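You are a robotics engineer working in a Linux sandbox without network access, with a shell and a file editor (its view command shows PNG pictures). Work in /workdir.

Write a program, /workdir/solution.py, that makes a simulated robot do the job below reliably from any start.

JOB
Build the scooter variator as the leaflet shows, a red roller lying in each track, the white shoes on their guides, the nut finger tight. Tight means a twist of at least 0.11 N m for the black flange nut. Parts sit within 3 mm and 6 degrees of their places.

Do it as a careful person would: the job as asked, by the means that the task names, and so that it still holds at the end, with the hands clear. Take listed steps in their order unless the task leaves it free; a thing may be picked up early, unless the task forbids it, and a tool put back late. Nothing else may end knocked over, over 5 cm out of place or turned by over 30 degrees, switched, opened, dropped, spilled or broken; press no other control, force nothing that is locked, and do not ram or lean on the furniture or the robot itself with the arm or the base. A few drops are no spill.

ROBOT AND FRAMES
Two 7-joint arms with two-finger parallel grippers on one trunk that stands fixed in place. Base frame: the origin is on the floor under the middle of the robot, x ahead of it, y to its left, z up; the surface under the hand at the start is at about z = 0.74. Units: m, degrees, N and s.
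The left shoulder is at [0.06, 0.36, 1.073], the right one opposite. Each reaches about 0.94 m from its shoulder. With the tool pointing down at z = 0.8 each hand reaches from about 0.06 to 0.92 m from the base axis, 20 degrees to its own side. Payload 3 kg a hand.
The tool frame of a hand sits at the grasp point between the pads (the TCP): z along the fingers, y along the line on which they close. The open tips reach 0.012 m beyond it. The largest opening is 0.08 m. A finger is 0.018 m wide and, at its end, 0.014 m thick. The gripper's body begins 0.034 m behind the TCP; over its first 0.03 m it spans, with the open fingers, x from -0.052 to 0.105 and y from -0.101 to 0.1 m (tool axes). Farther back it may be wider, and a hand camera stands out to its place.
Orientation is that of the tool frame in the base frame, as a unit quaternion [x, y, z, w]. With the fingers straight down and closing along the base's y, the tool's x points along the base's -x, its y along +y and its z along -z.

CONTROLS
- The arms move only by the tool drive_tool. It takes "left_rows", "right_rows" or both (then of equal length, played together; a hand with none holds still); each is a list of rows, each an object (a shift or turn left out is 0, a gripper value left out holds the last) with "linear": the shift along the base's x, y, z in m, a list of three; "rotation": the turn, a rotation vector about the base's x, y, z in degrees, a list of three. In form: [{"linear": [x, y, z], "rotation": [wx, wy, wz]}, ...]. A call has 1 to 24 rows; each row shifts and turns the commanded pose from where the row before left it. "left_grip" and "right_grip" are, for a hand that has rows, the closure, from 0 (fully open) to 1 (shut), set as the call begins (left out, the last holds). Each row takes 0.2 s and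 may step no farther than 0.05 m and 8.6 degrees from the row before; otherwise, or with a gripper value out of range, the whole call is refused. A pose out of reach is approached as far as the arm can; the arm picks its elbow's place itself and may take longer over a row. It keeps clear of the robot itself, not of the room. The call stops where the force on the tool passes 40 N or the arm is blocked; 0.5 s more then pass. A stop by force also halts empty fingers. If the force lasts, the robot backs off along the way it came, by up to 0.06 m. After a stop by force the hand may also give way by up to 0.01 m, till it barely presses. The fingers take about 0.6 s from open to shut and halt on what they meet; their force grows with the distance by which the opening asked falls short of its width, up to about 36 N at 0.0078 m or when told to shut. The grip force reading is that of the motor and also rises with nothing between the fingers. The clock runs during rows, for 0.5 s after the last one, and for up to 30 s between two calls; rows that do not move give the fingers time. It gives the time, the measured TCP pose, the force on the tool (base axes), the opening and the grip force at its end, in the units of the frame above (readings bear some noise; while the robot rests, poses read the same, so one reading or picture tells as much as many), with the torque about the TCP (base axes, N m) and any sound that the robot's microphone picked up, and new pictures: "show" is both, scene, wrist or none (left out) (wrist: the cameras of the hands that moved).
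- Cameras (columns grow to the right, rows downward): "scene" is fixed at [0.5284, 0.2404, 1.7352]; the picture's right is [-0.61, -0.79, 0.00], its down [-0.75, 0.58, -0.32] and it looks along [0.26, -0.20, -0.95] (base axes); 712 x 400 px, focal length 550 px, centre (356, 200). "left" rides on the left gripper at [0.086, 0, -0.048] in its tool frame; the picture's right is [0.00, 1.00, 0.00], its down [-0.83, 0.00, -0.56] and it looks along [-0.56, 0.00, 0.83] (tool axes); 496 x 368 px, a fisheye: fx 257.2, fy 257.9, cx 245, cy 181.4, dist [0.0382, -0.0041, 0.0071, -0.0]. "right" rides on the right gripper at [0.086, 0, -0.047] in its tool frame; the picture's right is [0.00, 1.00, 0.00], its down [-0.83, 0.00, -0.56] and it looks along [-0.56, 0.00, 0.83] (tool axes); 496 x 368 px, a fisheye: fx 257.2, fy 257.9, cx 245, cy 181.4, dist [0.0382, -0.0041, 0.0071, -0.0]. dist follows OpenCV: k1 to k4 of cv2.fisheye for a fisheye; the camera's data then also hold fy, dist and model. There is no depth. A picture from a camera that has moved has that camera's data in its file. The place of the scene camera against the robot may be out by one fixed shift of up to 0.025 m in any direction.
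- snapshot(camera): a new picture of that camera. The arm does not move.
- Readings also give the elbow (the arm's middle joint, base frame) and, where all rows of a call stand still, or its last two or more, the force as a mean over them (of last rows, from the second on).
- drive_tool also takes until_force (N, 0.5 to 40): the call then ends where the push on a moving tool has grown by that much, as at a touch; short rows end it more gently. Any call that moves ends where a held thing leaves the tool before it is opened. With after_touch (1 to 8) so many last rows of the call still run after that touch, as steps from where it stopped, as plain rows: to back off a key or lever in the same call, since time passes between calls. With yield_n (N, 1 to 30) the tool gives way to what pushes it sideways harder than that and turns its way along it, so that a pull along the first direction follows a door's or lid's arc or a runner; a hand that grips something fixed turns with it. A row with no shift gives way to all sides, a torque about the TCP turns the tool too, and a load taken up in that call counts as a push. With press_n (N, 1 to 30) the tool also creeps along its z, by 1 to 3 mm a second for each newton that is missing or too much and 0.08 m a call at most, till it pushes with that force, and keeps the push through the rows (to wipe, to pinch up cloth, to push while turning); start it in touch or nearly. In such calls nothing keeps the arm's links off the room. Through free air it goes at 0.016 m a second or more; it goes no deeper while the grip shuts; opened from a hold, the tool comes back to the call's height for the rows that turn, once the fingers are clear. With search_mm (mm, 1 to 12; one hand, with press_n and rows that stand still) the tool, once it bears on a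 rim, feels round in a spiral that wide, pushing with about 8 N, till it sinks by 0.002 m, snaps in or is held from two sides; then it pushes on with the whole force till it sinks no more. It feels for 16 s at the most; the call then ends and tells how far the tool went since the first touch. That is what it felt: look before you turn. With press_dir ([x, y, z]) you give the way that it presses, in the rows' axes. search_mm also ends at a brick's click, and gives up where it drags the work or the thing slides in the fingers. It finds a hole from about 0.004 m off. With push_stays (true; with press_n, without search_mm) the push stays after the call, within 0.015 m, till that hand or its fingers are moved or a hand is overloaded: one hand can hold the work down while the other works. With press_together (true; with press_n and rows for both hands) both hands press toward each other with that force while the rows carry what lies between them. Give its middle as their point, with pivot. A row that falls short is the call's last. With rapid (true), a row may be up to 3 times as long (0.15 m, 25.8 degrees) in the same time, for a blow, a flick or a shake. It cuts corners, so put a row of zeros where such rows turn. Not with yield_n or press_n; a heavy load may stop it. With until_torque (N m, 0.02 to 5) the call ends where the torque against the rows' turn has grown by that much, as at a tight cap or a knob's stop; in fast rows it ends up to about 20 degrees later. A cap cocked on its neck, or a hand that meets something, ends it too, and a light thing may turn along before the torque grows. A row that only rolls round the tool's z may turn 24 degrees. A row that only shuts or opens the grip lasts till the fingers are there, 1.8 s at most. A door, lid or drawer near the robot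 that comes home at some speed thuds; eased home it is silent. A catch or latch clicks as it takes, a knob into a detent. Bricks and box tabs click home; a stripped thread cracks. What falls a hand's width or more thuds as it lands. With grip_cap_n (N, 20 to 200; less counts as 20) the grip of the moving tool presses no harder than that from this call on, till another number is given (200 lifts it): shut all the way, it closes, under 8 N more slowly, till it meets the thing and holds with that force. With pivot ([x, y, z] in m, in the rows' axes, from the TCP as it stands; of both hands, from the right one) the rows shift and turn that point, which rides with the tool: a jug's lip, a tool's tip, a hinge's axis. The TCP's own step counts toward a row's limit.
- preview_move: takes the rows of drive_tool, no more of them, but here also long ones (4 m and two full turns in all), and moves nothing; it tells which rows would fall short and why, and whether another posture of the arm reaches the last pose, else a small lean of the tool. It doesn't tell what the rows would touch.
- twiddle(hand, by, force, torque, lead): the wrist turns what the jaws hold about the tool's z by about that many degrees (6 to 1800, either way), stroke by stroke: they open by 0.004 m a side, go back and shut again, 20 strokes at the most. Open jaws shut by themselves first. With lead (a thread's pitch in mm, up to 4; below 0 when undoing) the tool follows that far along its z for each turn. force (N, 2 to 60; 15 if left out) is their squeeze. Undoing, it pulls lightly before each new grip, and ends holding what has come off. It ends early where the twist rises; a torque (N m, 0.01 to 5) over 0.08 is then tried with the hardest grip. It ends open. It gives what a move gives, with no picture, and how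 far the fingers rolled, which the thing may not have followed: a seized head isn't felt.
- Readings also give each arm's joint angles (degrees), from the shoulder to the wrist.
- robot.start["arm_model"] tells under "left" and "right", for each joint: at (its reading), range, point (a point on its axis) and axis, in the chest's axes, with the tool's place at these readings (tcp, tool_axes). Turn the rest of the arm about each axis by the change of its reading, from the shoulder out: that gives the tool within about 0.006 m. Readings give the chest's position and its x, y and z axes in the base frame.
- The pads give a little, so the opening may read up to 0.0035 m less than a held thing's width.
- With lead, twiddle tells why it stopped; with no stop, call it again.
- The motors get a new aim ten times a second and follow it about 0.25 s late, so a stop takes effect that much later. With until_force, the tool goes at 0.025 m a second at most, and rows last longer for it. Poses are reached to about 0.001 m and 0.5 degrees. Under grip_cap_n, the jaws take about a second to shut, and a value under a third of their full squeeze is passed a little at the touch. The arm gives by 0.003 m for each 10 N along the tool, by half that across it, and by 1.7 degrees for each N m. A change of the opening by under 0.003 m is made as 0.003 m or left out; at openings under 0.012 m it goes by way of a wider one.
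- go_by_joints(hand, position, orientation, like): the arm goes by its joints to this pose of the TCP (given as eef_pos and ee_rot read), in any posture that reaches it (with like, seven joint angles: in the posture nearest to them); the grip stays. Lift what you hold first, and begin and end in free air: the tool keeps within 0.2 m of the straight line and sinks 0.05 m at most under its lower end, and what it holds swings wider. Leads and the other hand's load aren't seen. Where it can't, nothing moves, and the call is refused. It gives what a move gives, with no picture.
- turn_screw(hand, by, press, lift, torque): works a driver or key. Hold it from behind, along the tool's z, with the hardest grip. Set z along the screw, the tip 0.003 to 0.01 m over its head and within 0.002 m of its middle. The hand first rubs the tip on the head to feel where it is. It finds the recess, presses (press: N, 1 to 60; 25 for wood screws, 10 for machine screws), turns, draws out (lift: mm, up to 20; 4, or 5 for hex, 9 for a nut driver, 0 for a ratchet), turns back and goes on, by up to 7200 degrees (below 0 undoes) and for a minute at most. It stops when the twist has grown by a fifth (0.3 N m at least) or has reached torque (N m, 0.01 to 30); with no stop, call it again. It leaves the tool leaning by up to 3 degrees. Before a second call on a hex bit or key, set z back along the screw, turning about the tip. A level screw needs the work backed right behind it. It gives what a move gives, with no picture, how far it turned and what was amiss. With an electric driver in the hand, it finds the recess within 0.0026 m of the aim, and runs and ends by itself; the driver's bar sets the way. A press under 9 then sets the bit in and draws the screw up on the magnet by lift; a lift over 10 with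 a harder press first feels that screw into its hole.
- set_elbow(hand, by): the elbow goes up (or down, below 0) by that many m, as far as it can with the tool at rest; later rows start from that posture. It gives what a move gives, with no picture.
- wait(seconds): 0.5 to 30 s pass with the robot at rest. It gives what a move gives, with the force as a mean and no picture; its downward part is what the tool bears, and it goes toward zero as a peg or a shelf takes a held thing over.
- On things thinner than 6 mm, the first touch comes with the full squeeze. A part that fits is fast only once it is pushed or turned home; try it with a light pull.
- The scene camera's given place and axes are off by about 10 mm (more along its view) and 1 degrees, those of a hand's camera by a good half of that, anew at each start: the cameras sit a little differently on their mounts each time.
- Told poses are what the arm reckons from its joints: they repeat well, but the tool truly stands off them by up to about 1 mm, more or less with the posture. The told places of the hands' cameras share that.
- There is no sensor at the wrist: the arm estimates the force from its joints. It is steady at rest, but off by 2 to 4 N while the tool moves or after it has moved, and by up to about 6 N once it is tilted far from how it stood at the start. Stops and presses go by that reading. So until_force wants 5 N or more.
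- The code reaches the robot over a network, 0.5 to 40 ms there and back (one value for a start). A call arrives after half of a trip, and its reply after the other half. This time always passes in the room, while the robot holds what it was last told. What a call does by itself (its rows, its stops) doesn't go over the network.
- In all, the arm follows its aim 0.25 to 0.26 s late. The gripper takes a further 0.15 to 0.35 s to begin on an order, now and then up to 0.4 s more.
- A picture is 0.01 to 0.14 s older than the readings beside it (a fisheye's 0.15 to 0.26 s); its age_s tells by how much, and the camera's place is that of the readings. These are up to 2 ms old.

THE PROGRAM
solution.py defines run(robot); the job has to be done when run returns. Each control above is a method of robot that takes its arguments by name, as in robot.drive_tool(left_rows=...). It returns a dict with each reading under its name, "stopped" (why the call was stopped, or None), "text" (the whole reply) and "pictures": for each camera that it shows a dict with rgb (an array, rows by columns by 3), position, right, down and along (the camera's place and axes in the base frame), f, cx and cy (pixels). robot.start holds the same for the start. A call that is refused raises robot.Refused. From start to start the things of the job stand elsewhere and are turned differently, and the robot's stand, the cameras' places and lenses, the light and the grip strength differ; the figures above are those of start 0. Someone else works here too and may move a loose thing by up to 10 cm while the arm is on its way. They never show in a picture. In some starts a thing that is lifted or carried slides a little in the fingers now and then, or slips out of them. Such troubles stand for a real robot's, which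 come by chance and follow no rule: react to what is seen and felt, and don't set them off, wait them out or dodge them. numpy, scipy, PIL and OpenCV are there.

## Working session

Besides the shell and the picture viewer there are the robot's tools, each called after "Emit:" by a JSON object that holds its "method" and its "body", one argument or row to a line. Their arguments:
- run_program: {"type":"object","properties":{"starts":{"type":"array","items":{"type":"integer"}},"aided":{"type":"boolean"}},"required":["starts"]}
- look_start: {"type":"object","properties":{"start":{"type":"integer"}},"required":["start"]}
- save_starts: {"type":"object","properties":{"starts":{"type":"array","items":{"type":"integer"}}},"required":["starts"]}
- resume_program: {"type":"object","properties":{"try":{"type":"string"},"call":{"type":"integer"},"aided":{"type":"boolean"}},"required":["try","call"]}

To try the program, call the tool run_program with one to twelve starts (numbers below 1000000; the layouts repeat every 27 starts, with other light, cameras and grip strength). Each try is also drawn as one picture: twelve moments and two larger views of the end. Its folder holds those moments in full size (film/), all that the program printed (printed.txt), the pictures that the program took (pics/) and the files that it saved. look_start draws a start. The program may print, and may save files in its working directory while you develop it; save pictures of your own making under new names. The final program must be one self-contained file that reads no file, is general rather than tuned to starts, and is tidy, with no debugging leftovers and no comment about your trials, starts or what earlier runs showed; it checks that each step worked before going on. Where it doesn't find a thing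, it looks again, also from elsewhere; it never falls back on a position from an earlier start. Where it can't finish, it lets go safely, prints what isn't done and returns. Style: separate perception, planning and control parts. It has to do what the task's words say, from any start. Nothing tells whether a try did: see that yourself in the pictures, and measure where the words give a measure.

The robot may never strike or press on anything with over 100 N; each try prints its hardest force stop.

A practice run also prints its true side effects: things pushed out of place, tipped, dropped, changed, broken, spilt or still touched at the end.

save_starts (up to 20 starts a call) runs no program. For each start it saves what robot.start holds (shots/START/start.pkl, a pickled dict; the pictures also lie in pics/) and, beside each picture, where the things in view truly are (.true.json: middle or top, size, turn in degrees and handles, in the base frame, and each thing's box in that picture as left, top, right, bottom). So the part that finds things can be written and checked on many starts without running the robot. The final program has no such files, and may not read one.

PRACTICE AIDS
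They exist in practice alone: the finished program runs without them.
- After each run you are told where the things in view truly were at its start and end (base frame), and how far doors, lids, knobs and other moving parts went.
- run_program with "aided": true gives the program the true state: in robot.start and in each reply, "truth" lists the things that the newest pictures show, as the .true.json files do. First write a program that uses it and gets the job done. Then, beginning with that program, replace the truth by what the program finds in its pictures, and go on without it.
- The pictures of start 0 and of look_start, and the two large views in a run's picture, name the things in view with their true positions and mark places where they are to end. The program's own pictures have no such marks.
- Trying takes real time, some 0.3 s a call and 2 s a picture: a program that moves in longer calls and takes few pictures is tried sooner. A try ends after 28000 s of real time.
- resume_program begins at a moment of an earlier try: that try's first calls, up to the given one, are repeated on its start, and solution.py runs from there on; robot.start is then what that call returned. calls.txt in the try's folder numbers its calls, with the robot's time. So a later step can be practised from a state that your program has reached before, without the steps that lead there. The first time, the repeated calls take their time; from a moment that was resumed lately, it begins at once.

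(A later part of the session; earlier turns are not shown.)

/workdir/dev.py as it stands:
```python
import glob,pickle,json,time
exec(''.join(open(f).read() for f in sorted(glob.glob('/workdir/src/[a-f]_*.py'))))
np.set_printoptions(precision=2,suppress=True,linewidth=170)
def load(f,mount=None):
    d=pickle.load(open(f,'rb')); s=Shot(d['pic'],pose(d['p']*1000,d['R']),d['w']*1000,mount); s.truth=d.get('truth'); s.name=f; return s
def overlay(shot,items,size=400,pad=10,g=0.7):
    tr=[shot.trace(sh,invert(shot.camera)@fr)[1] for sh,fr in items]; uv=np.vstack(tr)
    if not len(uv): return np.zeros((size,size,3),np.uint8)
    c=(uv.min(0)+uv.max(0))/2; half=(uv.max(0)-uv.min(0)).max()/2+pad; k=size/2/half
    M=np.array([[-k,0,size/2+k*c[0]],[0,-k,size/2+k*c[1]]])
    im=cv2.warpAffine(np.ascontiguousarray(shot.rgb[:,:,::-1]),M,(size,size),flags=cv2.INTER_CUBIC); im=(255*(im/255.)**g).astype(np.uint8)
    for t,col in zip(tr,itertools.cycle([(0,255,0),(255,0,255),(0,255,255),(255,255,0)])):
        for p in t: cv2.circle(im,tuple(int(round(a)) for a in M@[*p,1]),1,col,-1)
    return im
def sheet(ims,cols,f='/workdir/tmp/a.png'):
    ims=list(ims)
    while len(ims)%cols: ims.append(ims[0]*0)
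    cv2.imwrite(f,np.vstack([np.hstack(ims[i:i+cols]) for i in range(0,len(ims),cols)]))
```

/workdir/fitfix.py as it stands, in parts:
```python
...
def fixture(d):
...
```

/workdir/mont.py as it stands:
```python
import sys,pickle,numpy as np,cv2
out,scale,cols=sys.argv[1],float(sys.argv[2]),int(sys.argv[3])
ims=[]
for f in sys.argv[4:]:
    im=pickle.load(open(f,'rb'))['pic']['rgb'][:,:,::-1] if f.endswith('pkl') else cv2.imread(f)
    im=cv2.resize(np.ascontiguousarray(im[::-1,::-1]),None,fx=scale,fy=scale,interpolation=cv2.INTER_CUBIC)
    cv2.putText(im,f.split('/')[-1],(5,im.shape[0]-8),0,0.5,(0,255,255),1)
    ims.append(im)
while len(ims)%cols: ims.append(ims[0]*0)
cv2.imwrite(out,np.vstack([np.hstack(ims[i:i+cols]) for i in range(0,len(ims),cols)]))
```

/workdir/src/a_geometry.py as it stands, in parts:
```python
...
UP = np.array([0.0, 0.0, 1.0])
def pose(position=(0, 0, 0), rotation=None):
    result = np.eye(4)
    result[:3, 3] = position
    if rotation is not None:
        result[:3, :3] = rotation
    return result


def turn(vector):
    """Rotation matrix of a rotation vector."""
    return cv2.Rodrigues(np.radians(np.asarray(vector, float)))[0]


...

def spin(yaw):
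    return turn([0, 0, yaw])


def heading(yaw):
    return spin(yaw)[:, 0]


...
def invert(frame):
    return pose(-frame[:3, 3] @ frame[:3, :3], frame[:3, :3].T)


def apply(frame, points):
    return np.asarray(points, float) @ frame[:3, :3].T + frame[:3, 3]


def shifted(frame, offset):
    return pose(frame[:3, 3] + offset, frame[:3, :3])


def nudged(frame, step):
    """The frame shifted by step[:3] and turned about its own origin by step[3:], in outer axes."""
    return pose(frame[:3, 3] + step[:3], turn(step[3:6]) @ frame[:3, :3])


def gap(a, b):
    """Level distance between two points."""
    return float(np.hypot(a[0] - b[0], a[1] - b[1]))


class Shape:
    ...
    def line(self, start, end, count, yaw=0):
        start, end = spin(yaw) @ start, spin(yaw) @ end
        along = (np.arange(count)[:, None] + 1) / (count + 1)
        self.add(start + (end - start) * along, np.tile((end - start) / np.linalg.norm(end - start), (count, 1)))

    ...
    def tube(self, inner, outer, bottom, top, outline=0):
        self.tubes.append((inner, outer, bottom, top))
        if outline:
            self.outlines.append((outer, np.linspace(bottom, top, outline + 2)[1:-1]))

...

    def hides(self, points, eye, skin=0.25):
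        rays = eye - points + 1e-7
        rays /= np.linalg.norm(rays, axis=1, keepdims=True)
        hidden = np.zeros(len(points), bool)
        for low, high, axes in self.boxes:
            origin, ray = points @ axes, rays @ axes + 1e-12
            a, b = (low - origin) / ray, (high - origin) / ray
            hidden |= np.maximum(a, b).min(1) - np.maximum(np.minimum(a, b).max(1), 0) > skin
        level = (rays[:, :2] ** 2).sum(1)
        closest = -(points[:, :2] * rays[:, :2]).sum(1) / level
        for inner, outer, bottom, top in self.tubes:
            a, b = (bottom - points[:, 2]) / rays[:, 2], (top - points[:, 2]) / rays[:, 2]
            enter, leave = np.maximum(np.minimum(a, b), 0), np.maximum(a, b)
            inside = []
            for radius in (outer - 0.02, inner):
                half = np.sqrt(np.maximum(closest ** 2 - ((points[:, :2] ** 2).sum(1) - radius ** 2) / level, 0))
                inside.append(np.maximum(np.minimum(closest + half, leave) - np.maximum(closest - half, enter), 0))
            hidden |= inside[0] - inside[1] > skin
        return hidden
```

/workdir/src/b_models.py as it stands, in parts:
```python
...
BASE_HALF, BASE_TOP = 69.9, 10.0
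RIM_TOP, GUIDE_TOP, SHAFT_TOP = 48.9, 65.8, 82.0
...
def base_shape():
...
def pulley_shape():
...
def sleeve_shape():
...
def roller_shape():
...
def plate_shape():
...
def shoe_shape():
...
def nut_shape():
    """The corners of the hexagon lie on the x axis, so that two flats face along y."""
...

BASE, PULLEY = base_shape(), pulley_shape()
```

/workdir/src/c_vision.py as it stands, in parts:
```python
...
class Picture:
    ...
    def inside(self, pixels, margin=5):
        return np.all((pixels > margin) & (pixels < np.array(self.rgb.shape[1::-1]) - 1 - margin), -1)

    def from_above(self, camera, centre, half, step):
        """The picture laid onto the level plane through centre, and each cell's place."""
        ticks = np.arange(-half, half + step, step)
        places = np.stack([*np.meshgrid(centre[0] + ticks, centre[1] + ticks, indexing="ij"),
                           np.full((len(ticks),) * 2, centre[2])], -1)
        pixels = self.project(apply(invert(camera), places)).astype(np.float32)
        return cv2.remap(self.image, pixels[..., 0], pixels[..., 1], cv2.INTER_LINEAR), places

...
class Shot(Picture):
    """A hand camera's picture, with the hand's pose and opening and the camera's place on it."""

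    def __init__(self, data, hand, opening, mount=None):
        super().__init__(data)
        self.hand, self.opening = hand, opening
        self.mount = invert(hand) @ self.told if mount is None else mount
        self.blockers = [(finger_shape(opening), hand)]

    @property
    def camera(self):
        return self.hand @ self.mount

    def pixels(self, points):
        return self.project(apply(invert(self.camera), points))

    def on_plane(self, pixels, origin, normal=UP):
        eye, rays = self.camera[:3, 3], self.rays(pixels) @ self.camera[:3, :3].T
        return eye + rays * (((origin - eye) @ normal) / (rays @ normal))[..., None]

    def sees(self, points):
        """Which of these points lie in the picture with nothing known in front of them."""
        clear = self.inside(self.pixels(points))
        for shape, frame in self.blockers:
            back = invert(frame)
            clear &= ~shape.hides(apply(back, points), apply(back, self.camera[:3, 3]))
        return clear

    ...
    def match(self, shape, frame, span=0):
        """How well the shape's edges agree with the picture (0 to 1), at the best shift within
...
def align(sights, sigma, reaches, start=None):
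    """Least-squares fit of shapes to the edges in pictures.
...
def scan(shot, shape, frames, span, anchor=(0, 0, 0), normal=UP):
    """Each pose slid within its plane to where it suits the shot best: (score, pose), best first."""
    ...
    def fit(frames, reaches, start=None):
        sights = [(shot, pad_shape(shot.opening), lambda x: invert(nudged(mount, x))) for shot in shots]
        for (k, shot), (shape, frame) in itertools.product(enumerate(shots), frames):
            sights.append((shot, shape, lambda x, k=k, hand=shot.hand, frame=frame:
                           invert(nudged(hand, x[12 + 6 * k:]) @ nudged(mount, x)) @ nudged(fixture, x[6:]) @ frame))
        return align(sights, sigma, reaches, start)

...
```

View /workdir/tmp/a.png

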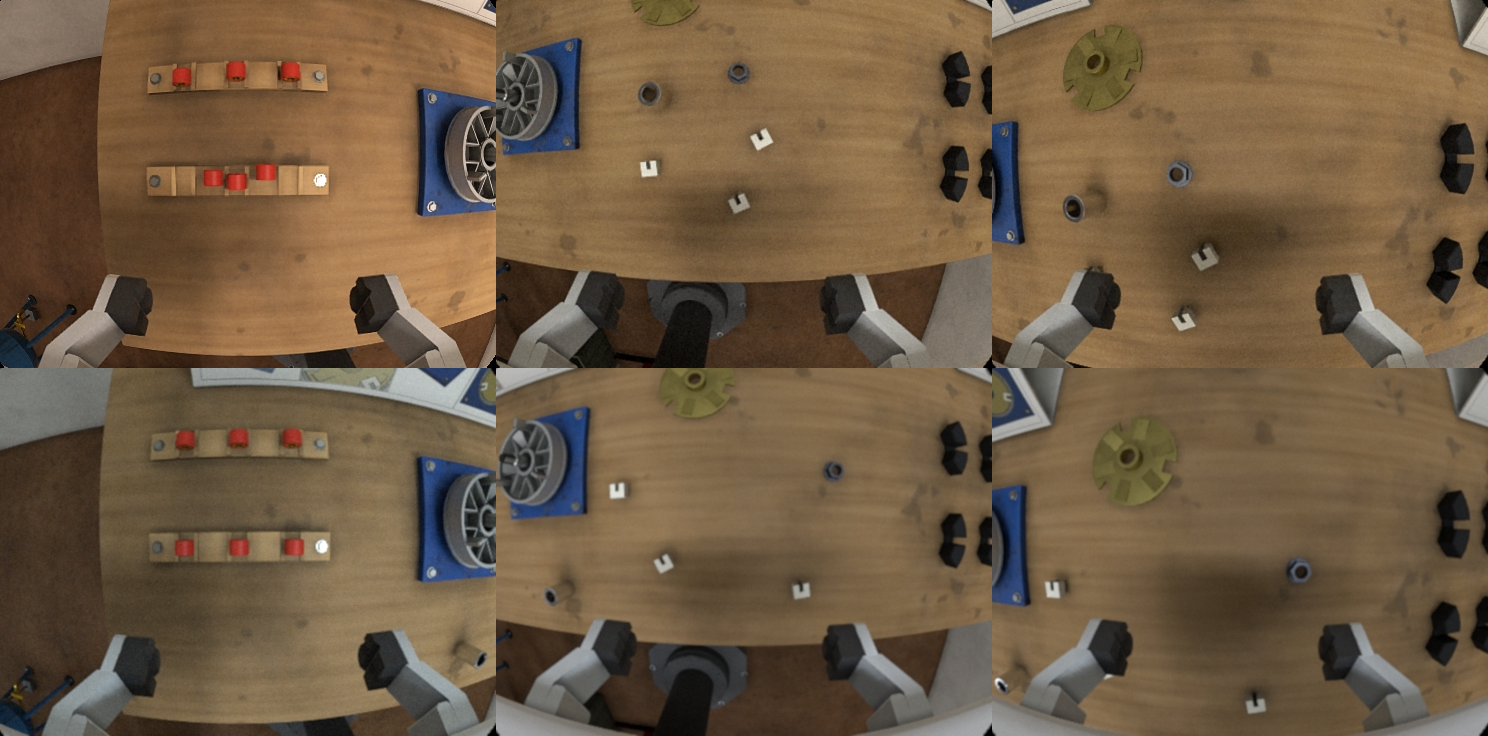

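```bash
cd /workdir; cat > t6.py <<'E'
from dev import *
cals=pickle.load(open('tmp/cals.pkl','rb'))
ims=[]
for st in (1,2,4,6,10,12):
    acc=0;ws=0
    for n in ('SL0','SL1','SR0','SR1','SR2','L4','R0','L1'):
        side='L' if 'L' in n else 'R'
        s=load(f'runs/006_start{st}/{n}.pkl',cals[st,side][0])
        im,pl=s.from_above(s.camera,np.array([800,0,740.]),500,2.0)
        pl=pl[130:370];im=im[130:370]
        ok=s.sees(pl.reshape(-1,3)).reshape(pl.shape[:2])
        d=np.linalg.norm(pl-s.camera[:3,3],axis=-1); w=ok*((s.camera[2,3]-740)/d)**30
        acc=acc+im*w[...,None]; ws=ws+w
    m=(acc/(ws[...,None]+1e-30)).astype(np.uint8)[::-1,::-1,::-1].copy()
    for x in (900,950): cv2.line(m,(0,int(239-(x-560)/2)),(500,int(239-(x-560)/2)),(0,255,0),1)
    ims.append(m)
sheet(ims,2)
E
python t6.py
```

```text
(no output)
```

View /workdir/tmp/a.png

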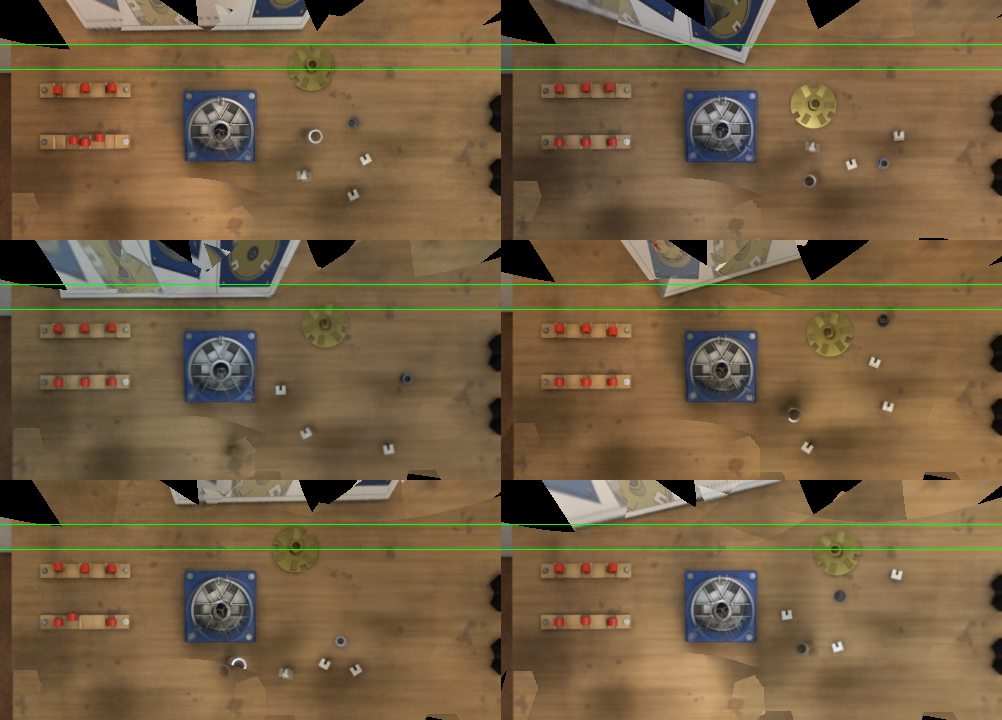

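```bash
cd /workdir; python - <<'E'
import pickle,json,glob
for st in (1,10):
    d=pickle.load(open(f'runs/006_start{st}/SL0.pkl','rb'))
    print(st,[(t['centre'],t['tilt']) for t in d['truth'] if 'roller' in t['name']])
for st in range(14):
    s=set()
    for f in glob.glob(f'shots/{st}/**/*.true.json',recursive=True):
        j=json.load(open(f)); j=j if isinstance(j,list) else j.get('things',j)
        for t in j:
            if 'roller' in t['name']: s.add((round(t['centre'][0]*1000),round(t['centre'][1]*1000),round(t['centre'][2]*1000)))
    print(st,sorted(s))
E
python mont.py tmp/a.png 1 3 runs/006_start10/SL0.pkl runs/006_start4/L1.pkl runs/006_start4/R3.pkl
```

```text
1 [([0.759, 0.351, 0.757], 121), ([0.755, 0.33, 0.757], 1), ([0.763, 0.304, 0.757], 17), ([0.851, 0.38, 0.757], 87), ([0.855, 0.33, 0.757], 0), ([0.855, 0.28, 0.757], 0)]
10 [([0.755, 0.38, 0.757], 0), ([0.765, 0.354, 0.757], 24), ([0.755, 0.28, 0.757], 0), ([0.858, 0.38, 0.757], 48), ([0.855, 0.33, 0.757], 0), ([0.855, 0.28, 0.757], 0)]
0 [(755, 280, 757), (755, 330, 757), (755, 380, 757), (848, 330, 757), (855, 280, 757), (855, 380, 757)]
1 [(755, 330, 757), (759, 351, 757), (763, 304, 757), (851, 380, 757), (855, 280, 757), (855, 330, 757)]
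2 [(754, 280, 757), (755, 330, 757), (755, 380, 757), (855, 380, 757), (857, 287, 757), (857, 330, 757)]
3 [(755, 280, 757), (755, 330, 757), (755, 380, 757), (854, 380, 757), (855, 280, 757), (855, 330, 757)]
4 [(755, 280, 757), (755, 330, 757), (755, 380, 757), (855, 330, 757), (855, 380, 757), (856, 280, 757)]
5 [(755, 280, 757), (755, 330, 757), (755, 380, 757), (855, 280, 757), (855, 330, 757), (855, 380, 757)]
6 [(755, 280, 757), (755, 330, 757), (755, 380, 757), (849, 280, 757), (855, 330, 757), (855, 380, 757)]
7 [(750, 330, 757), (755, 280, 757), (757, 380, 757), (855, 280, 757), (855, 330, 757), (855, 380, 757)]
8 [(755, 280, 757), (755, 380, 757), (757, 330, 757), (855, 280, 757), (855, 330, 757), (855, 380, 757)]
9 [(749, 306, 757), (755, 280, 757), (755, 380, 757), (853, 358, 757), (855, 280, 757), (855, 330, 757)]
10 [(755, 280, 757), (755, 380, 757), (765, 354, 757), (855, 280, 757), (855, 330, 757), (858, 380, 757)]
11 [(747, 330, 757), (755, 280, 757), (755, 380, 757), (855, 280, 757), (855, 330, 757), (855, 380, 757)]
12 [(755, 280, 757), (755, 380, 757), (757, 330, 757), (855, 280, 757), (855, 330, 757), (855, 380, 757)]
13 [(754, 380, 757), (755, 280, 757), (755, 299, 757), (850, 330, 757), (853, 380, 757), (855, 280, 757)]
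```

View /workdir/tmp/a.png

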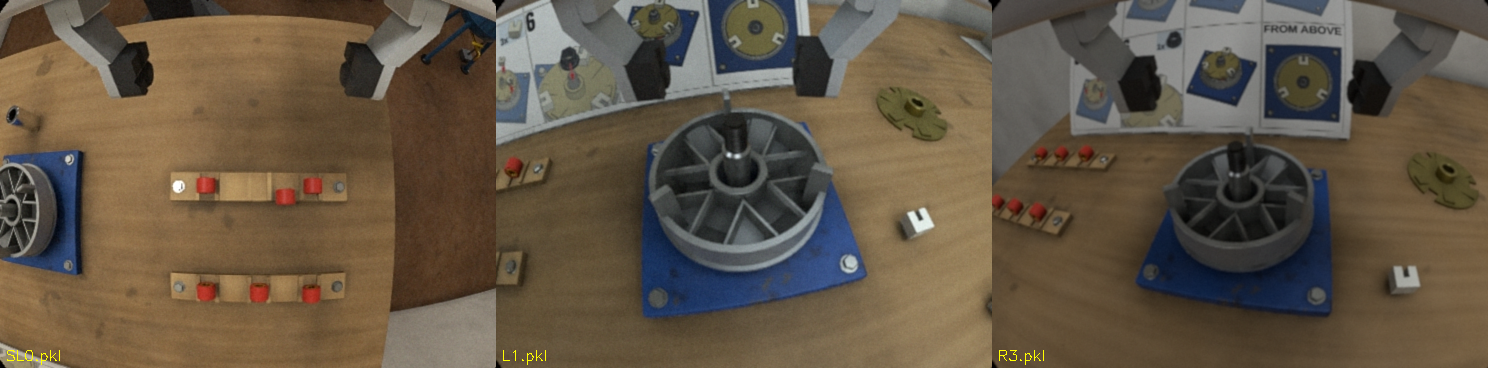

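```bash
cd /workdir; cat > t6.py <<'E'
from dev import *
cals=pickle.load(open('tmp/cals.pkl','rb'))
st=4
S=[load(f'runs/006_start{st}/{n}.pkl',cals[st,n[0]][0]) for n in ('L1','R3','L0','R2')]
best=[]
for x0 in range(915,950,3):
  for lean in range(5,45,2):
   for yaw in (-2,0,2):
    u,v=np.meshgrid(np.arange(-50,200,2.),np.arange(5,110,2.))
    P=np.stack([x0+v*np.sin(np.radians(lean))-np.radians(yaw)*(u-100),u,740+v*np.cos(np.radians(lean))],-1)
    ims=[];oks=[]
    for s in S[:2]:
        px=s.pixels(P).astype(np.float32); ims.append(cv2.remap(s.image,px[...,0],px[...,1],1).mean(-1)); oks.append(s.inside(px))
    ok=oks[0]&oks[1]
    best.append((np.corrcoef(ims[0][ok],ims[1][ok])[0,1],x0,lean,yaw))
print(sorted(best)[-4:])
E
python t6.py
```

```text
[(np.float64(0.4399495653175787), 915, 35, 0), (np.float64(0.44102860718547493), 915, 35, -2), (np.float64(0.4415246679337983), 915, 31, 0), (np.float64(0.44281665951151783), 915, 33, 0)]
```

```bash
cd /workdir; cat > t6.py <<'E'
from dev import *
cals=pickle.load(open('tmp/cals.pkl','rb'))
st=4
S=[load(f'runs/006_start{st}/{n}.pkl',cals[st,n[0]][0]) for n in ('L1','R3','SL0','R2','R0','SR1')]
def hp(a): return a-cv2.GaussianBlur(a,(0,0),6)
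for pair in ((0,1),(0,3),(1,3),(1,4)):
  best=[]
  for x0 in range(905,960,3):
   for lean in range(5,50,2):
    u,v=np.meshgrid(np.arange(-50,250,2.),np.arange(15,130,2.))
    P=np.stack([x0+v*np.sin(np.radians(lean)),u,740+v*np.cos(np.radians(lean))],-1)
    ims=[];oks=[]
    for s in (S[pair[0]],S[pair[1]]):
        px=s.pixels(P).astype(np.float32); ims.append(hp(cv2.remap(s.image,px[...,0],px[...,1],1).mean(-1))); oks.append(s.sees(P.reshape(-1,3)).reshape(u.shape))
    ok=oks[0]&oks[1]
    if ok.sum()>300: best.append((round(np.corrcoef(ims[0][ok],ims[1][ok])[0,1],2),x0,lean,ok.sum()))
  print(pair,sorted(best)[-2:])
E
python t6.py
```

```text
Traceback (most recent call last):
  File "/workdir/t6.py", line 4, in <module>
    S=[load(f'runs/006_start{st}/{n}.pkl',cals[st,n[0]][0]) for n in ('L1','R3','SL0','R2','R0','SR1')]
                                          ~~~~^^^^^^^^^
KeyError: (4, 'S')
```

```bash
cd /workdir; sed -i "s/cals\[st,n\[0\]\]/cals[st,'L' if 'L' in n else 'R']/" t6.py; python t6.py
```

```text
(0, 1) [(np.float64(0.91), 926, 25, np.int64(3287)), (np.float64(0.91), 926, 27, np.int64(3325))]
(0, 3) [(np.float64(0.91), 920, 29, np.int64(3950)), (np.float64(0.91), 920, 31, np.int64(3959))]
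(1, 3) [(np.float64(0.93), 914, 33, np.int64(6023)), (np.float64(0.93), 917, 31, np.int64(5954))]
(1, 4) [(np.float64(0.79), 917, 35, np.int64(2602)), (np.float64(0.79), 920, 31, np.int64(2524))]
```

```bash
cd /workdir; cat > t7.py <<'E'
from dev import *
cals=pickle.load(open('tmp/cals.pkl','rb'))
ims=[]
for st,n in ((1,'SR2'),(2,'SR1'),(4,'SR0'),(6,'SR1'),(10,'SR2'),(12,'SR2'),(4,'SL0'),(2,'L1'),(10,'L0')):
    s=load(f'runs/006_start{st}/{n}.pkl',cals[st,'L' if 'L' in n else 'R'][0])
    im=cv2.GaussianBlur(s.image,(0,0),0.8)
    lg=np.log(im+8); c=np.stack([lg[...,0]-lg[...,1],lg[...,2]-lg[...,1]],-1)
    warm=(c[...,0]-c[...,1]>0.35)
    w=np.median(c[warm],0); d=c-w; L=lg[...,1]-np.median(lg[...,1][warm])
    print(st,n,w,np.percentile(d[warm],[5,95],axis=0).T.ravel())
    o=np.stack([128+d[...,1]*250,128+L*60,128+d[...,0]*400],-1)
    ims.append(np.clip(o,0,255).astype(np.uint8))
sheet(ims,3)
E
python t7.py
```

```text
1 SR2 [ 0.23 -0.37] [-0.06  0.02 -0.05  0.05]
2 SR1 [ 0.25 -0.35] [-0.04  0.02 -0.05  0.04]
4 SR0 [ 0.19 -0.31] [-0.02  0.1  -0.04  0.04]
6 SR1 [ 0.26 -0.43] [-0.09  0.01 -0.06  0.05]
10 SR2 [ 0.24 -0.39] [-0.1   0.02 -0.05  0.05]
12 SR2 [ 0.2  -0.33] [-0.03  0.02 -0.04  0.04]
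4 SL0 [ 0.16 -0.29] [-0.02  0.11 -0.04  0.04]
2 L1 [ 0.21 -0.31] [-0.04  0.02 -0.07  0.06]
10 L0 [ 0.23 -0.38] [-0.06  0.09 -0.06  0.07]
```

View /workdir/tmp/a.png

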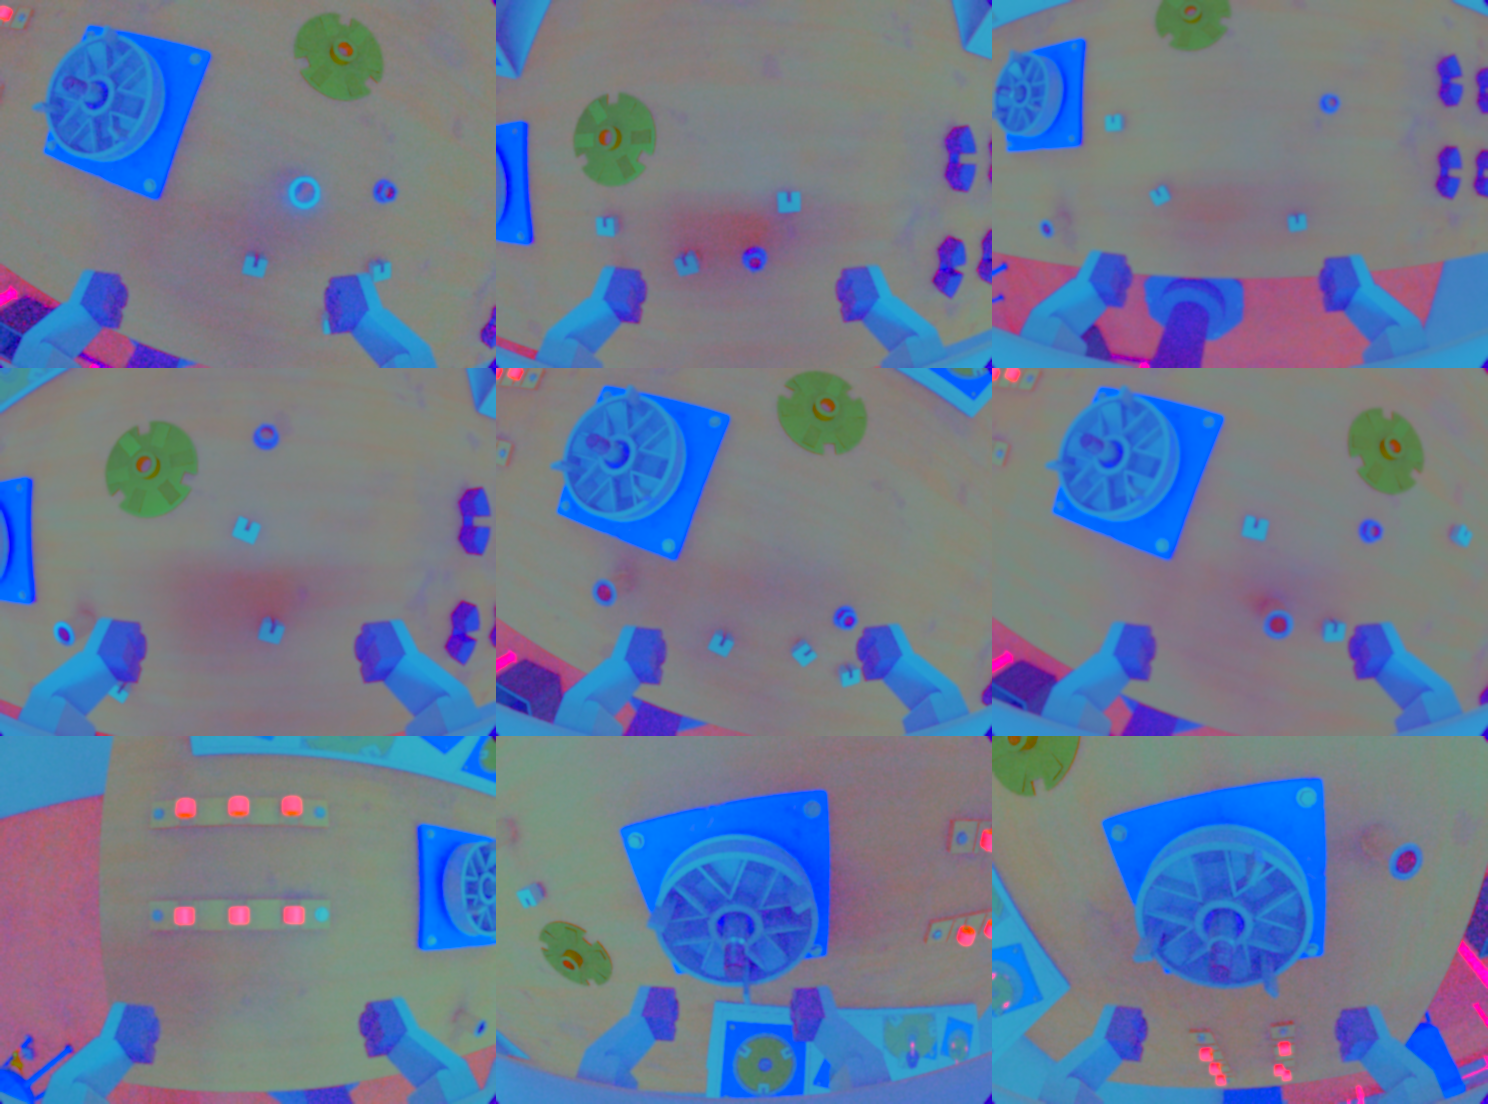

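```bash
cd /workdir; python - <<'E'
import re
s=open('src/b_models.py').read()
i=s.index('BASE, PULLEY = base_shape()')
s=s[:i]+'''class Kind:
    """A kind of part.

    tint is its colour class, middle and radius its bounding sphere's middle and its largest
    level radius, period its symmetry about its own z (0: round). rests lists how it can lie on
    a level top, the usual way first: (turn vector, height of its origin, symmetry of the heading)."""

    def __init__(self, name, count, shape, tint, middle, radius, period, rests):
        self.name, self.count, self.shape, self.tint = name, count, shape, tint
        self.middle, self.radius, self.period = np.array([0, 0, middle], float), radius, period
        self.rests = [(pose((0, 0, height), turn(vector)), symmetry) for vector, height, symmetry in rests]


BASE, PULLEY = base_shape(), pulley_shape()
SLEEVE = Kind("sleeve", 1, sleeve_shape(), "grey", 21, 12, 0, [((0, 0, 0), 0, 0), ((0, 90, 0), 12, 180)])
ROLLER = Kind("roller", 6, roller_shape(), "red", 0, 11.5, 0, [((90, 0, 0), 9, 180), ((0, 0, 0), 7, 0)])
PLATE = Kind("ramp plate", 1, plate_shape(), "gold", 3, 46, 120, [((0, 0, 0), 0, 120)])
SHOE = Kind("shoe", 3, shoe_shape(), "grey", 10, 12, 360,
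            [((0, 0, 0), 0, 360), ((180, 0, 0), 17.8, 360), ((0, 90, 0), 8, 360), ((0, -90, 0), 8, 360),
             ((90, 0, 0), 9, 360), ((-90, 0, 0), 9, 360)])
NUT = Kind("nut", 1, nut_shape(), "grey", 6, 12, 60, [((0, 0, 0), 0, 60), ((180, 0, 0), 12.9, 60)])
KINDS = (SLEEVE, ROLLER, PLATE, SHOE, NUT)
RACK_TOP = 8.0
'''
open('src/b_models.py','w').write(s)
E
cat > src/d_parts.py <<'E'

# ======================================================================================
# Perception: loose parts and the bench
# ======================================================================================

CLEAR_MATCH = 0.5


def chroma(image):
    """Logarithms of red and of blue over green, which hardly change with the light."""
    logs = np.log(cv2.GaussianBlur(image, (0, 0), 0.8) + 8)
    return logs[..., [0, 2]] - logs[..., [1]]


def wood_chroma(shots, fixture):
    """The bench's colour as this camera shows it, taken from a ring round the fixture."""
    ring = apply(fixture, [radius * heading(yaw) for radius in (105, 115, 125) for yaw in range(0, 360, 4)])
    samples = []
    for shot in shots:
        columns, rows = np.rint(shot.pixels(ring[shot.sees(ring)])).astype(int).T
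        samples.append(chroma(shot.image)[rows, columns])
    samples = np.vstack(samples)
    return np.median(samples[samples[:, 0] - samples[:, 1] > 0.25], 0)


def tints(shot):
    """Masks of the colour classes in a shot."""
    red, blue = np.moveaxis(chroma(shot.image) - shot.wood, -1, 0)
    return {"red": red > 0.3, "gold": (red < -0.07) & (blue < 0.03), "grey": (blue > 0.16) & (red < 0.02) & (red > -0.5),
            "wood": (np.abs(red + 0.3 * blue) < 0.06) & (np.abs(blue) < 0.15)}


def silhouette(shot, points, grow=0):
    """Mask of the convex outline of these points."""
    mask = np.zeros(shot.rgb.shape[:2], np.uint8)
    hull = cv2.convexHull(np.rint(np.clip(shot.pixels(points), -2000, 2000)).astype(np.int32))
    cv2.fillConvexPoly(mask, hull, 1)
    if grow:
        cv2.polylines(mask, [hull], True, 1, 2 * grow)
    return mask > 0


def covered(shot):
    """Mask of the fingers and whatever else is known to stand in the way."""
    mask = np.zeros(shot.rgb.shape[:2], bool)
    for shape, frame in shot.blockers:
        for points in shape.solids():
            if shot.inside(shot.pixels(apply(frame, points)), -40).any():
                mask |= silhouette(shot, apply(frame, points), 2)
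    return mask


class Part:
    """A part at rest: its pose, which of its kind's rests that is, and how well it was seen."""

    def __init__(self, kind, frame, rest=0, score=1.0):
        self.kind, self.pose, self.rest, self.score = kind, frame, rest, score

    @property
    def middle(self):
        return apply(self.pose, self.kind.middle)

    @property
    def points(self):
        return apply(self.pose, self.kind.shape.points)


def colour_fits(shot, masks, kind, frame):
    inner = silhouette(shot, apply(frame, kind.shape.points)) & ~covered(shot)
    if inner.sum() < 20:
        return False
    if kind is SHOE:
        around = silhouette(shot, apply(frame, kind.shape.points), 12) & masks["wood"] & ~inner
        light = shot.image[..., 2]
        if around.any() and np.percentile(light[inner], 70) < 1.25 * np.median(light[around]):
            return False
    if kind is PLATE:
        return np.mean(~masks["wood"][inner]) > 0.6
    return np.mean(masks[kind.tint][inner]) > (0.08 if kind is SLEEVE else 0.3)


def settle(shots, part, reaches=(3, 2, 1.5)):
    """The part refitted to the shots, as it lies: free to slide and turn on its level."""
    axes = pose(part.middle)
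    frame = invert(axes) @ part.pose
    free = [4, 4, 0.3, 0.01, 0.01, 6 if part.kind.rests[part.rest][1] else 0.01]
    sights = [(shot, part.kind.shape, lambda x, view=invert(shot.camera) @ axes: view @ nudged(np.eye(4), x) @ frame)
              for shot in shots]
    frame = axes @ nudged(np.eye(4), align(sights, free, reaches)) @ frame
    return Part(part.kind, frame, part.rest, shots[-1].match(part.kind.shape, frame)[0] or 0.0)


def guesses(shot, kind, rest, pixel, levels):
    """Poses in which a part of this kind, lying this way, would show at the pixel."""
    frame, symmetry = kind.rests[rest]
    anchor = kind.middle + (21 * UP if kind is SLEEVE and rest == 0 else 0)
    for level, yaw in itertools.product(levels, np.arange(0, symmetry or 1, min(12, 200 / kind.radius))):
        turned = pose((0, 0, level), spin(yaw)) @ frame
        point = apply(turned, anchor)
        yield shifted(turned, shot.on_plane(pixel, point) - point)


def identify(shot, masks, pixel, kinds, level):
    """The part that best explains the picture round a pixel, or None. Parts are tried in their
    usual rest first, and tipped over where that doesn't clearly fit."""
    best = None
    scale = shot.focal[0] / np.linalg.norm(shot.on_plane(pixel, level * UP) - shot.camera[:3, 3])
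    for tipped in (False, True):
        for kind in kinds:
            levels = (level, level + RACK_TOP) if kind is ROLLER else (level,)
            span = int(scale * (20 if kind is PLATE or kind is SLEEVE and tipped else 9)) + 2
            for rest in range(1, len(kind.rests)) if tipped else (0,):
                tried = scan(shot, kind.shape, guesses(shot, kind, rest, pixel, levels), span, kind.middle)
                for _, frame in (item for item in tried[:3] if item[0] > 0.25):
                    part = settle([shot], Part(kind, frame, rest))
                    better = part.score > (best.score + 0.02 * tipped if best else CLEAR_MATCH)
                    if better and colour_fits(shot, masks, kind, part.pose):
                        best = part
        if best and best.score > 0.75:
            break
    return best


class Bench:
    """What is known of the bench: the fixture, the bare wood, and the loose parts on it."""

    STEP, HALF, LEAN = 4.0, 560.0, 1.9

    def __init__(self, fixture):
        self.fixture, self.level = fixture, fixture[2, 3]
        self.parts = []
        ticks = np.arange(-self.HALF, self.HALF + self.STEP, self.STEP)
        self.cells = fixture[:3, 3] + np.stack([*np.meshgrid(ticks, ticks, indexing="ij"), np.zeros((len(ticks),) * 2)], -1)
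        self.seen = np.zeros(self.cells.shape[:2], bool)
        self.wood = np.zeros(self.cells.shape[:2], bool)

    def cell(self, points):
        index = np.rint((np.asarray(points)[..., :2] - self.cells[0, 0, :2]) / self.STEP).astype(int)
        return tuple(np.moveaxis(np.clip(index, 0, len(self.cells) - 1), -1, 0))

    def of_kind(self, kind):
        return [part for part in self.parts if part.kind is kind]

    def observe(self, shot, kinds=KINDS):
        """Takes in a shot: maps the wood, follows the known parts and looks for new ones."""
        masks = tints(shot)
        hidden = covered(shot)
        self._map(shot, masks["wood"], hidden)
        for part in list(self.parts):
            if shot.sees(part.points).mean() > 0.85 and self._sharpness(shot, part.middle) > 0.6:
                now = settle([shot], part)
                if now.score < CLEAR_MATCH - 0.08 and not self._shaded(shot, part):
                    self.parts.remove(part)
                    continue
                if now.score > CLEAR_MATCH and gap(now.middle, part.middle) > 3:
                    part.pose = now.pose
            hidden |= silhouette(shot, part.points, 3)
        for tint in {kind.tint for kind in kinds}:
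            self._search(shot, masks, hidden, [kind for kind in kinds if kind.tint == tint])

    def _shaded(self, shot, part):
        """Whether another known part stands between the camera and this one."""
        eye, own = shot.camera[:3, 3], silhouette(shot, part.points)
        return any(np.linalg.norm(other.middle - eye) < np.linalg.norm(part.middle - eye)
                   and (silhouette(shot, other.points) & own).sum() > 0.25 * own.sum() for other in self.parts)

    @staticmethod
    def _sharpness(shot, point):
        """Pixels to the mm at a point."""
        return shot.focal[0] / np.linalg.norm(point - shot.camera[:3, 3])

    def _map(self, shot, wood, hidden):
        pixels = shot.pixels(self.cells)
        rays = self.cells - shot.camera[:3, 3]
        fresh = shot.inside(pixels, 3) & (-rays[..., 2] > 0.4 * np.linalg.norm(rays, axis=-1))
        columns, rows = np.rint(pixels[fresh]).astype(int).T
        bare = np.zeros_like(fresh)
        bare[fresh] = (wood & ~hidden)[rows, columns]
        fresh[fresh] = ~hidden[rows, columns]
        count, labels, stats, _ = cv2.connectedComponentsWithStats(
            cv2.morphologyEx(bare.astype(np.uint8), cv2.MORPH_OPEN, np.ones((3, 3))))
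        self.wood |= (labels > 0) & (stats[labels, cv2.CC_STAT_AREA] > (90 / self.STEP) ** 2)
        self.seen |= fresh

    def _search(self, shot, masks, hidden, kinds):
        left = masks[kinds[0].tint] & ~hidden
        while True:
            count, labels, stats, centres = cv2.connectedComponentsWithStats(left.astype(np.uint8))
            label = 1 + np.argmax(stats[1:, cv2.CC_STAT_AREA]) if count > 1 else 0
            if label == 0 or stats[label, cv2.CC_STAT_AREA] < 15:
                return
            place = shot.on_plane(centres[label], (self.level + 10) * UP)
            sharpness = self._sharpness(shot, place)
            area = stats[label, cv2.CC_STAT_AREA] / sharpness ** 2
            likely = [kind for kind in kinds if 0.3 < area / kind.radius ** 2 < 10]
            part = None
            if likely and sharpness > 0.6 and place[2] < shot.camera[2, 3] and self._on_top(place):
                part = identify(shot, masks, centres[label], likely, self.level)
            taken = silhouette(shot, part.points, 3) if part else False
            left &= ~(taken if np.sum(taken & (labels == label)) >= 15 else labels == label)
            if part:
                self._add(part)

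    def _on_top(self, place):
        """Whether there is bare wood on most sides of a place."""
        ring = place + np.array([radius * heading(yaw) for radius in (30, 55) for yaw in range(0, 360, 20)])
        seen, wood = self.seen[self.cell(ring)], self.wood[self.cell(ring)]
        return gap(place, self.fixture[:3, 3]) < self.HALF - 40 and wood.sum() > 0.3 * seen.sum()

    def _add(self, part):
        rivals = [other for other in self.parts
                  if gap(other.middle, part.middle) < 0.6 * (other.kind.radius + part.kind.radius)]
        if all(part.score > other.score for other in rivals):
            self.parts = [other for other in self.parts if other not in rivals] + [part]

    def heights(self, without=None):
        """Per cell, the height above the bench that the hand has to clear. Whatever stands behind
        the bare wood is taken for a leaflet that leans back."""
        offsets = apply(invert(self.fixture), self.cells)
        radius = np.linalg.norm(offsets[..., :2], axis=-1)
        known = np.select([radius < 16, radius < 55, np.abs(offsets[..., :2]).max(-1) < BASE_HALF + 3],
                          [SHAFT_TOP, GUIDE_TOP + 3, BASE_TOP + 7], 0.0)
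        explained = known > 0
        for part in self.parts:
            points = part.points
            reach = np.linalg.norm(points[:, :2] - part.middle[:2], axis=1).max()
            distance = np.linalg.norm(self.cells[..., :2] - part.middle[:2], axis=-1)
            explained |= distance < reach + 16
            if part is not without:
                top = np.where(distance < 16, points[:, 2].max() - self.level, 6 if part.kind is PLATE else 0)
                top = top if part.kind is PLATE else points[:, 2].max() - self.level
                known = np.maximum(known, top * (distance < reach + 1))
        foreign = cv2.morphologyEx((self.seen & ~self.wood & ~explained).astype(np.uint8), cv2.MORPH_OPEN, np.ones((6, 6)))
        back = np.where(self.wood | explained, self.cells[..., 0], -np.inf).max(0)
        back = np.where(back > self.fixture[0, 3] + BASE_HALF, back, np.inf)
        back = sliding_window_view(np.pad(back, 2, "edge"), 5).min(-1)
        behind = self.cells[..., 0] - back
        return np.maximum(known, np.where(behind > 0, 12 + self.LEAN * behind, 35.0 * foreign))
E
python - <<'E'
s=open('/workdir/src/a_geometry.py').read()
s=s.replace('''    def hides(self, points, eye, skin=0.25):''','''    def solids(self):
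        """The corner points of each box and tube."""
        for low, high, axes in self.boxes:
            yield np.array(list(itertools.product(*zip(low, high)))) @ axes.T
        for _, outer, bottom, top in self.tubes:
            yield np.array([outer * heading(yaw) + z * UP for yaw in range(0, 360, 15) for z in (bottom, top)])

    def hides(self, points, eye, skin=0.25):''')
s=s.replace('''def spin(yaw):
    return turn([0, 0, yaw])
''','''def spin(yaw):
    return turn([0, 0, yaw])
''')
open('/workdir/src/a_geometry.py','w').write(s)
s=open('/workdir/src/c_vision.py').read()
s=s.replace('''    """A hand camera's picture, with the hand's pose and opening and the camera's place on it."""

    def __init__(self, data, hand, opening, mount=None):
        super().__init__(data)
        self.hand, self.opening = hand, opening
''','''    """A hand camera's picture, with the hand's pose and opening, the camera's place on the hand
    and the colour in which it shows the bench."""

    def __init__(self, data, hand, opening, mount=None, wood=None):
        super().__init__(data)
        self.hand, self.opening, self.wood = hand, opening, wood
''')
open('/workdir/src/c_vision.py','w').write(s)
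E
cat > t8.py <<'E'
from dev import *
import sys
cals=pickle.load(open('tmp/cals.pkl','rb'))
NAME={'pulley sleeve':SLEEVE,'ramp plate':PLATE,'red roller weight':ROLLER,'white guide shoe':SHOE,'black flange nut':NUT}
ims=[]
for st in (1,2,4,6,10,12):
    t0=time.time()
    fx=cals[st,'L'][1]; B=Bench(fx); wood={}
    for side,ns in (('L',5),('R',4)):
        wood[side]=wood_chroma([load(f'runs/006_start{st}/{side}{k}.pkl',cals[st,side][0]) for k in range(ns)],fx)
    truth={}
    for n in ('SL0','SL1','SR0','SR1','SR2'):
        s=load(f'runs/006_start{st}/{n}.pkl',cals[st,n[1]][0]); s.wood=wood[n[1]]
        s.blockers+=[(BASE,fx),(PULLEY,fx)]
        B.observe(s)
        for t in s.truth: truth[tuple(t['centre'])]=t
    out=[]
    for p in B.parts:
        t=min(truth.values(),key=lambda t:gap(np.array(t['centre'])*1000,p.middle)); e=gap(np.array(t['centre'])*1000,p.middle)
        out.append('%s%s %.2f e%.1f%s'%(p.kind.name[:3],p.rest or '',p.score,e,'' if NAME.get(t['name']) is p.kind and e<4 else ' BAD(%d,%d)'%tuple(p.middle[:2])))
    print(st,len(B.parts),'%.0fs'%(time.time()-t0),'; '.join(sorted(out)))
    H=B.heights(); im=np.stack([np.clip(H*3,0,255),B.wood*120,B.seen*100],-1).astype(np.uint8)[80:210][::-1,::-1]
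    ims.append(cv2.resize(im,None,fx=2,fy=2,interpolation=0))
sheet(ims,2)
E
python t8.py
```

```text
1 12 9s nut1 0.71 e0.9; ram 0.67 e1.4; rol 0.58 e4.9 BAD(757,334); rol 0.63 e3.3; rol 0.67 e4.0; rol 0.75 e1.2; rol 0.75 e1.4; rol 0.76 e5.0 BAD(760,355); sho 0.60 e0.5; sho 0.60 e0.8; sho 0.65 e1.6; sle 0.72 e1.4
2 11 10s nut 0.60 e1.0; ram 0.74 e2.0; rol 0.63 e2.0; rol 0.63 e3.9; rol 0.64 e0.4; rol 0.66 e0.2; rol 0.66 e3.5; rol 0.70 e1.4; sho 0.59 e1.0; sho 0.61 e0.9; sle 0.81 e0.5
4 13 11s nut 0.70 e2.8; ram 0.57 e2.6; rol 0.62 e3.4; rol 0.62 e3.9; rol 0.63 e0.3; rol 0.66 e3.1; rol 0.69 e3.6; rol 0.70 e3.3; sho 0.54 e1.8; sho 0.56 e1.4; sho 0.61 e1.7; sle 0.62 e0.4; sle1 0.57 e102.7 BAD(825,478)
6 12 9s nut 0.76 e1.1; ram 0.70 e1.2; rol 0.62 e3.5; rol 0.64 e2.9; rol 0.65 e3.3; rol 0.67 e0.9; rol 0.69 e1.4; rol 0.70 e0.9; sho 0.56 e1.2; sho 0.60 e0.8; sho 0.73 e1.2; sle 0.77 e1.5
10 13 11s nut 0.85 e1.3; ram 0.72 e0.9; rol 0.60 e3.0; rol 0.61 e0.6; rol 0.63 e2.7; rol 0.69 e3.5; rol 0.71 e4.1 BAD(765,357); rol1 0.66 e0.6; sho 0.59 e0.7; sho 0.60 e1.1; sho 0.62 e1.1; sle 0.70 e2.4; sle1 0.54 e103.9 BAD(832,480)
12 14 11s nut1 0.71 e0.7; ram 0.56 e1.8; rol 0.63 e1.2; rol 0.64 e5.0 BAD(759,334); rol 0.65 e3.7; rol 0.71 e3.9; rol 0.72 e4.0; rol 0.74 e0.8; sho 0.61 e0.4; sho 0.61 e1.2; sho 0.66 e1.4; sle 0.76 e0.6; sle1 0.50 e169.8 BAD(844,80); sle1 0.59 e124.1 BAD(849,22)
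```

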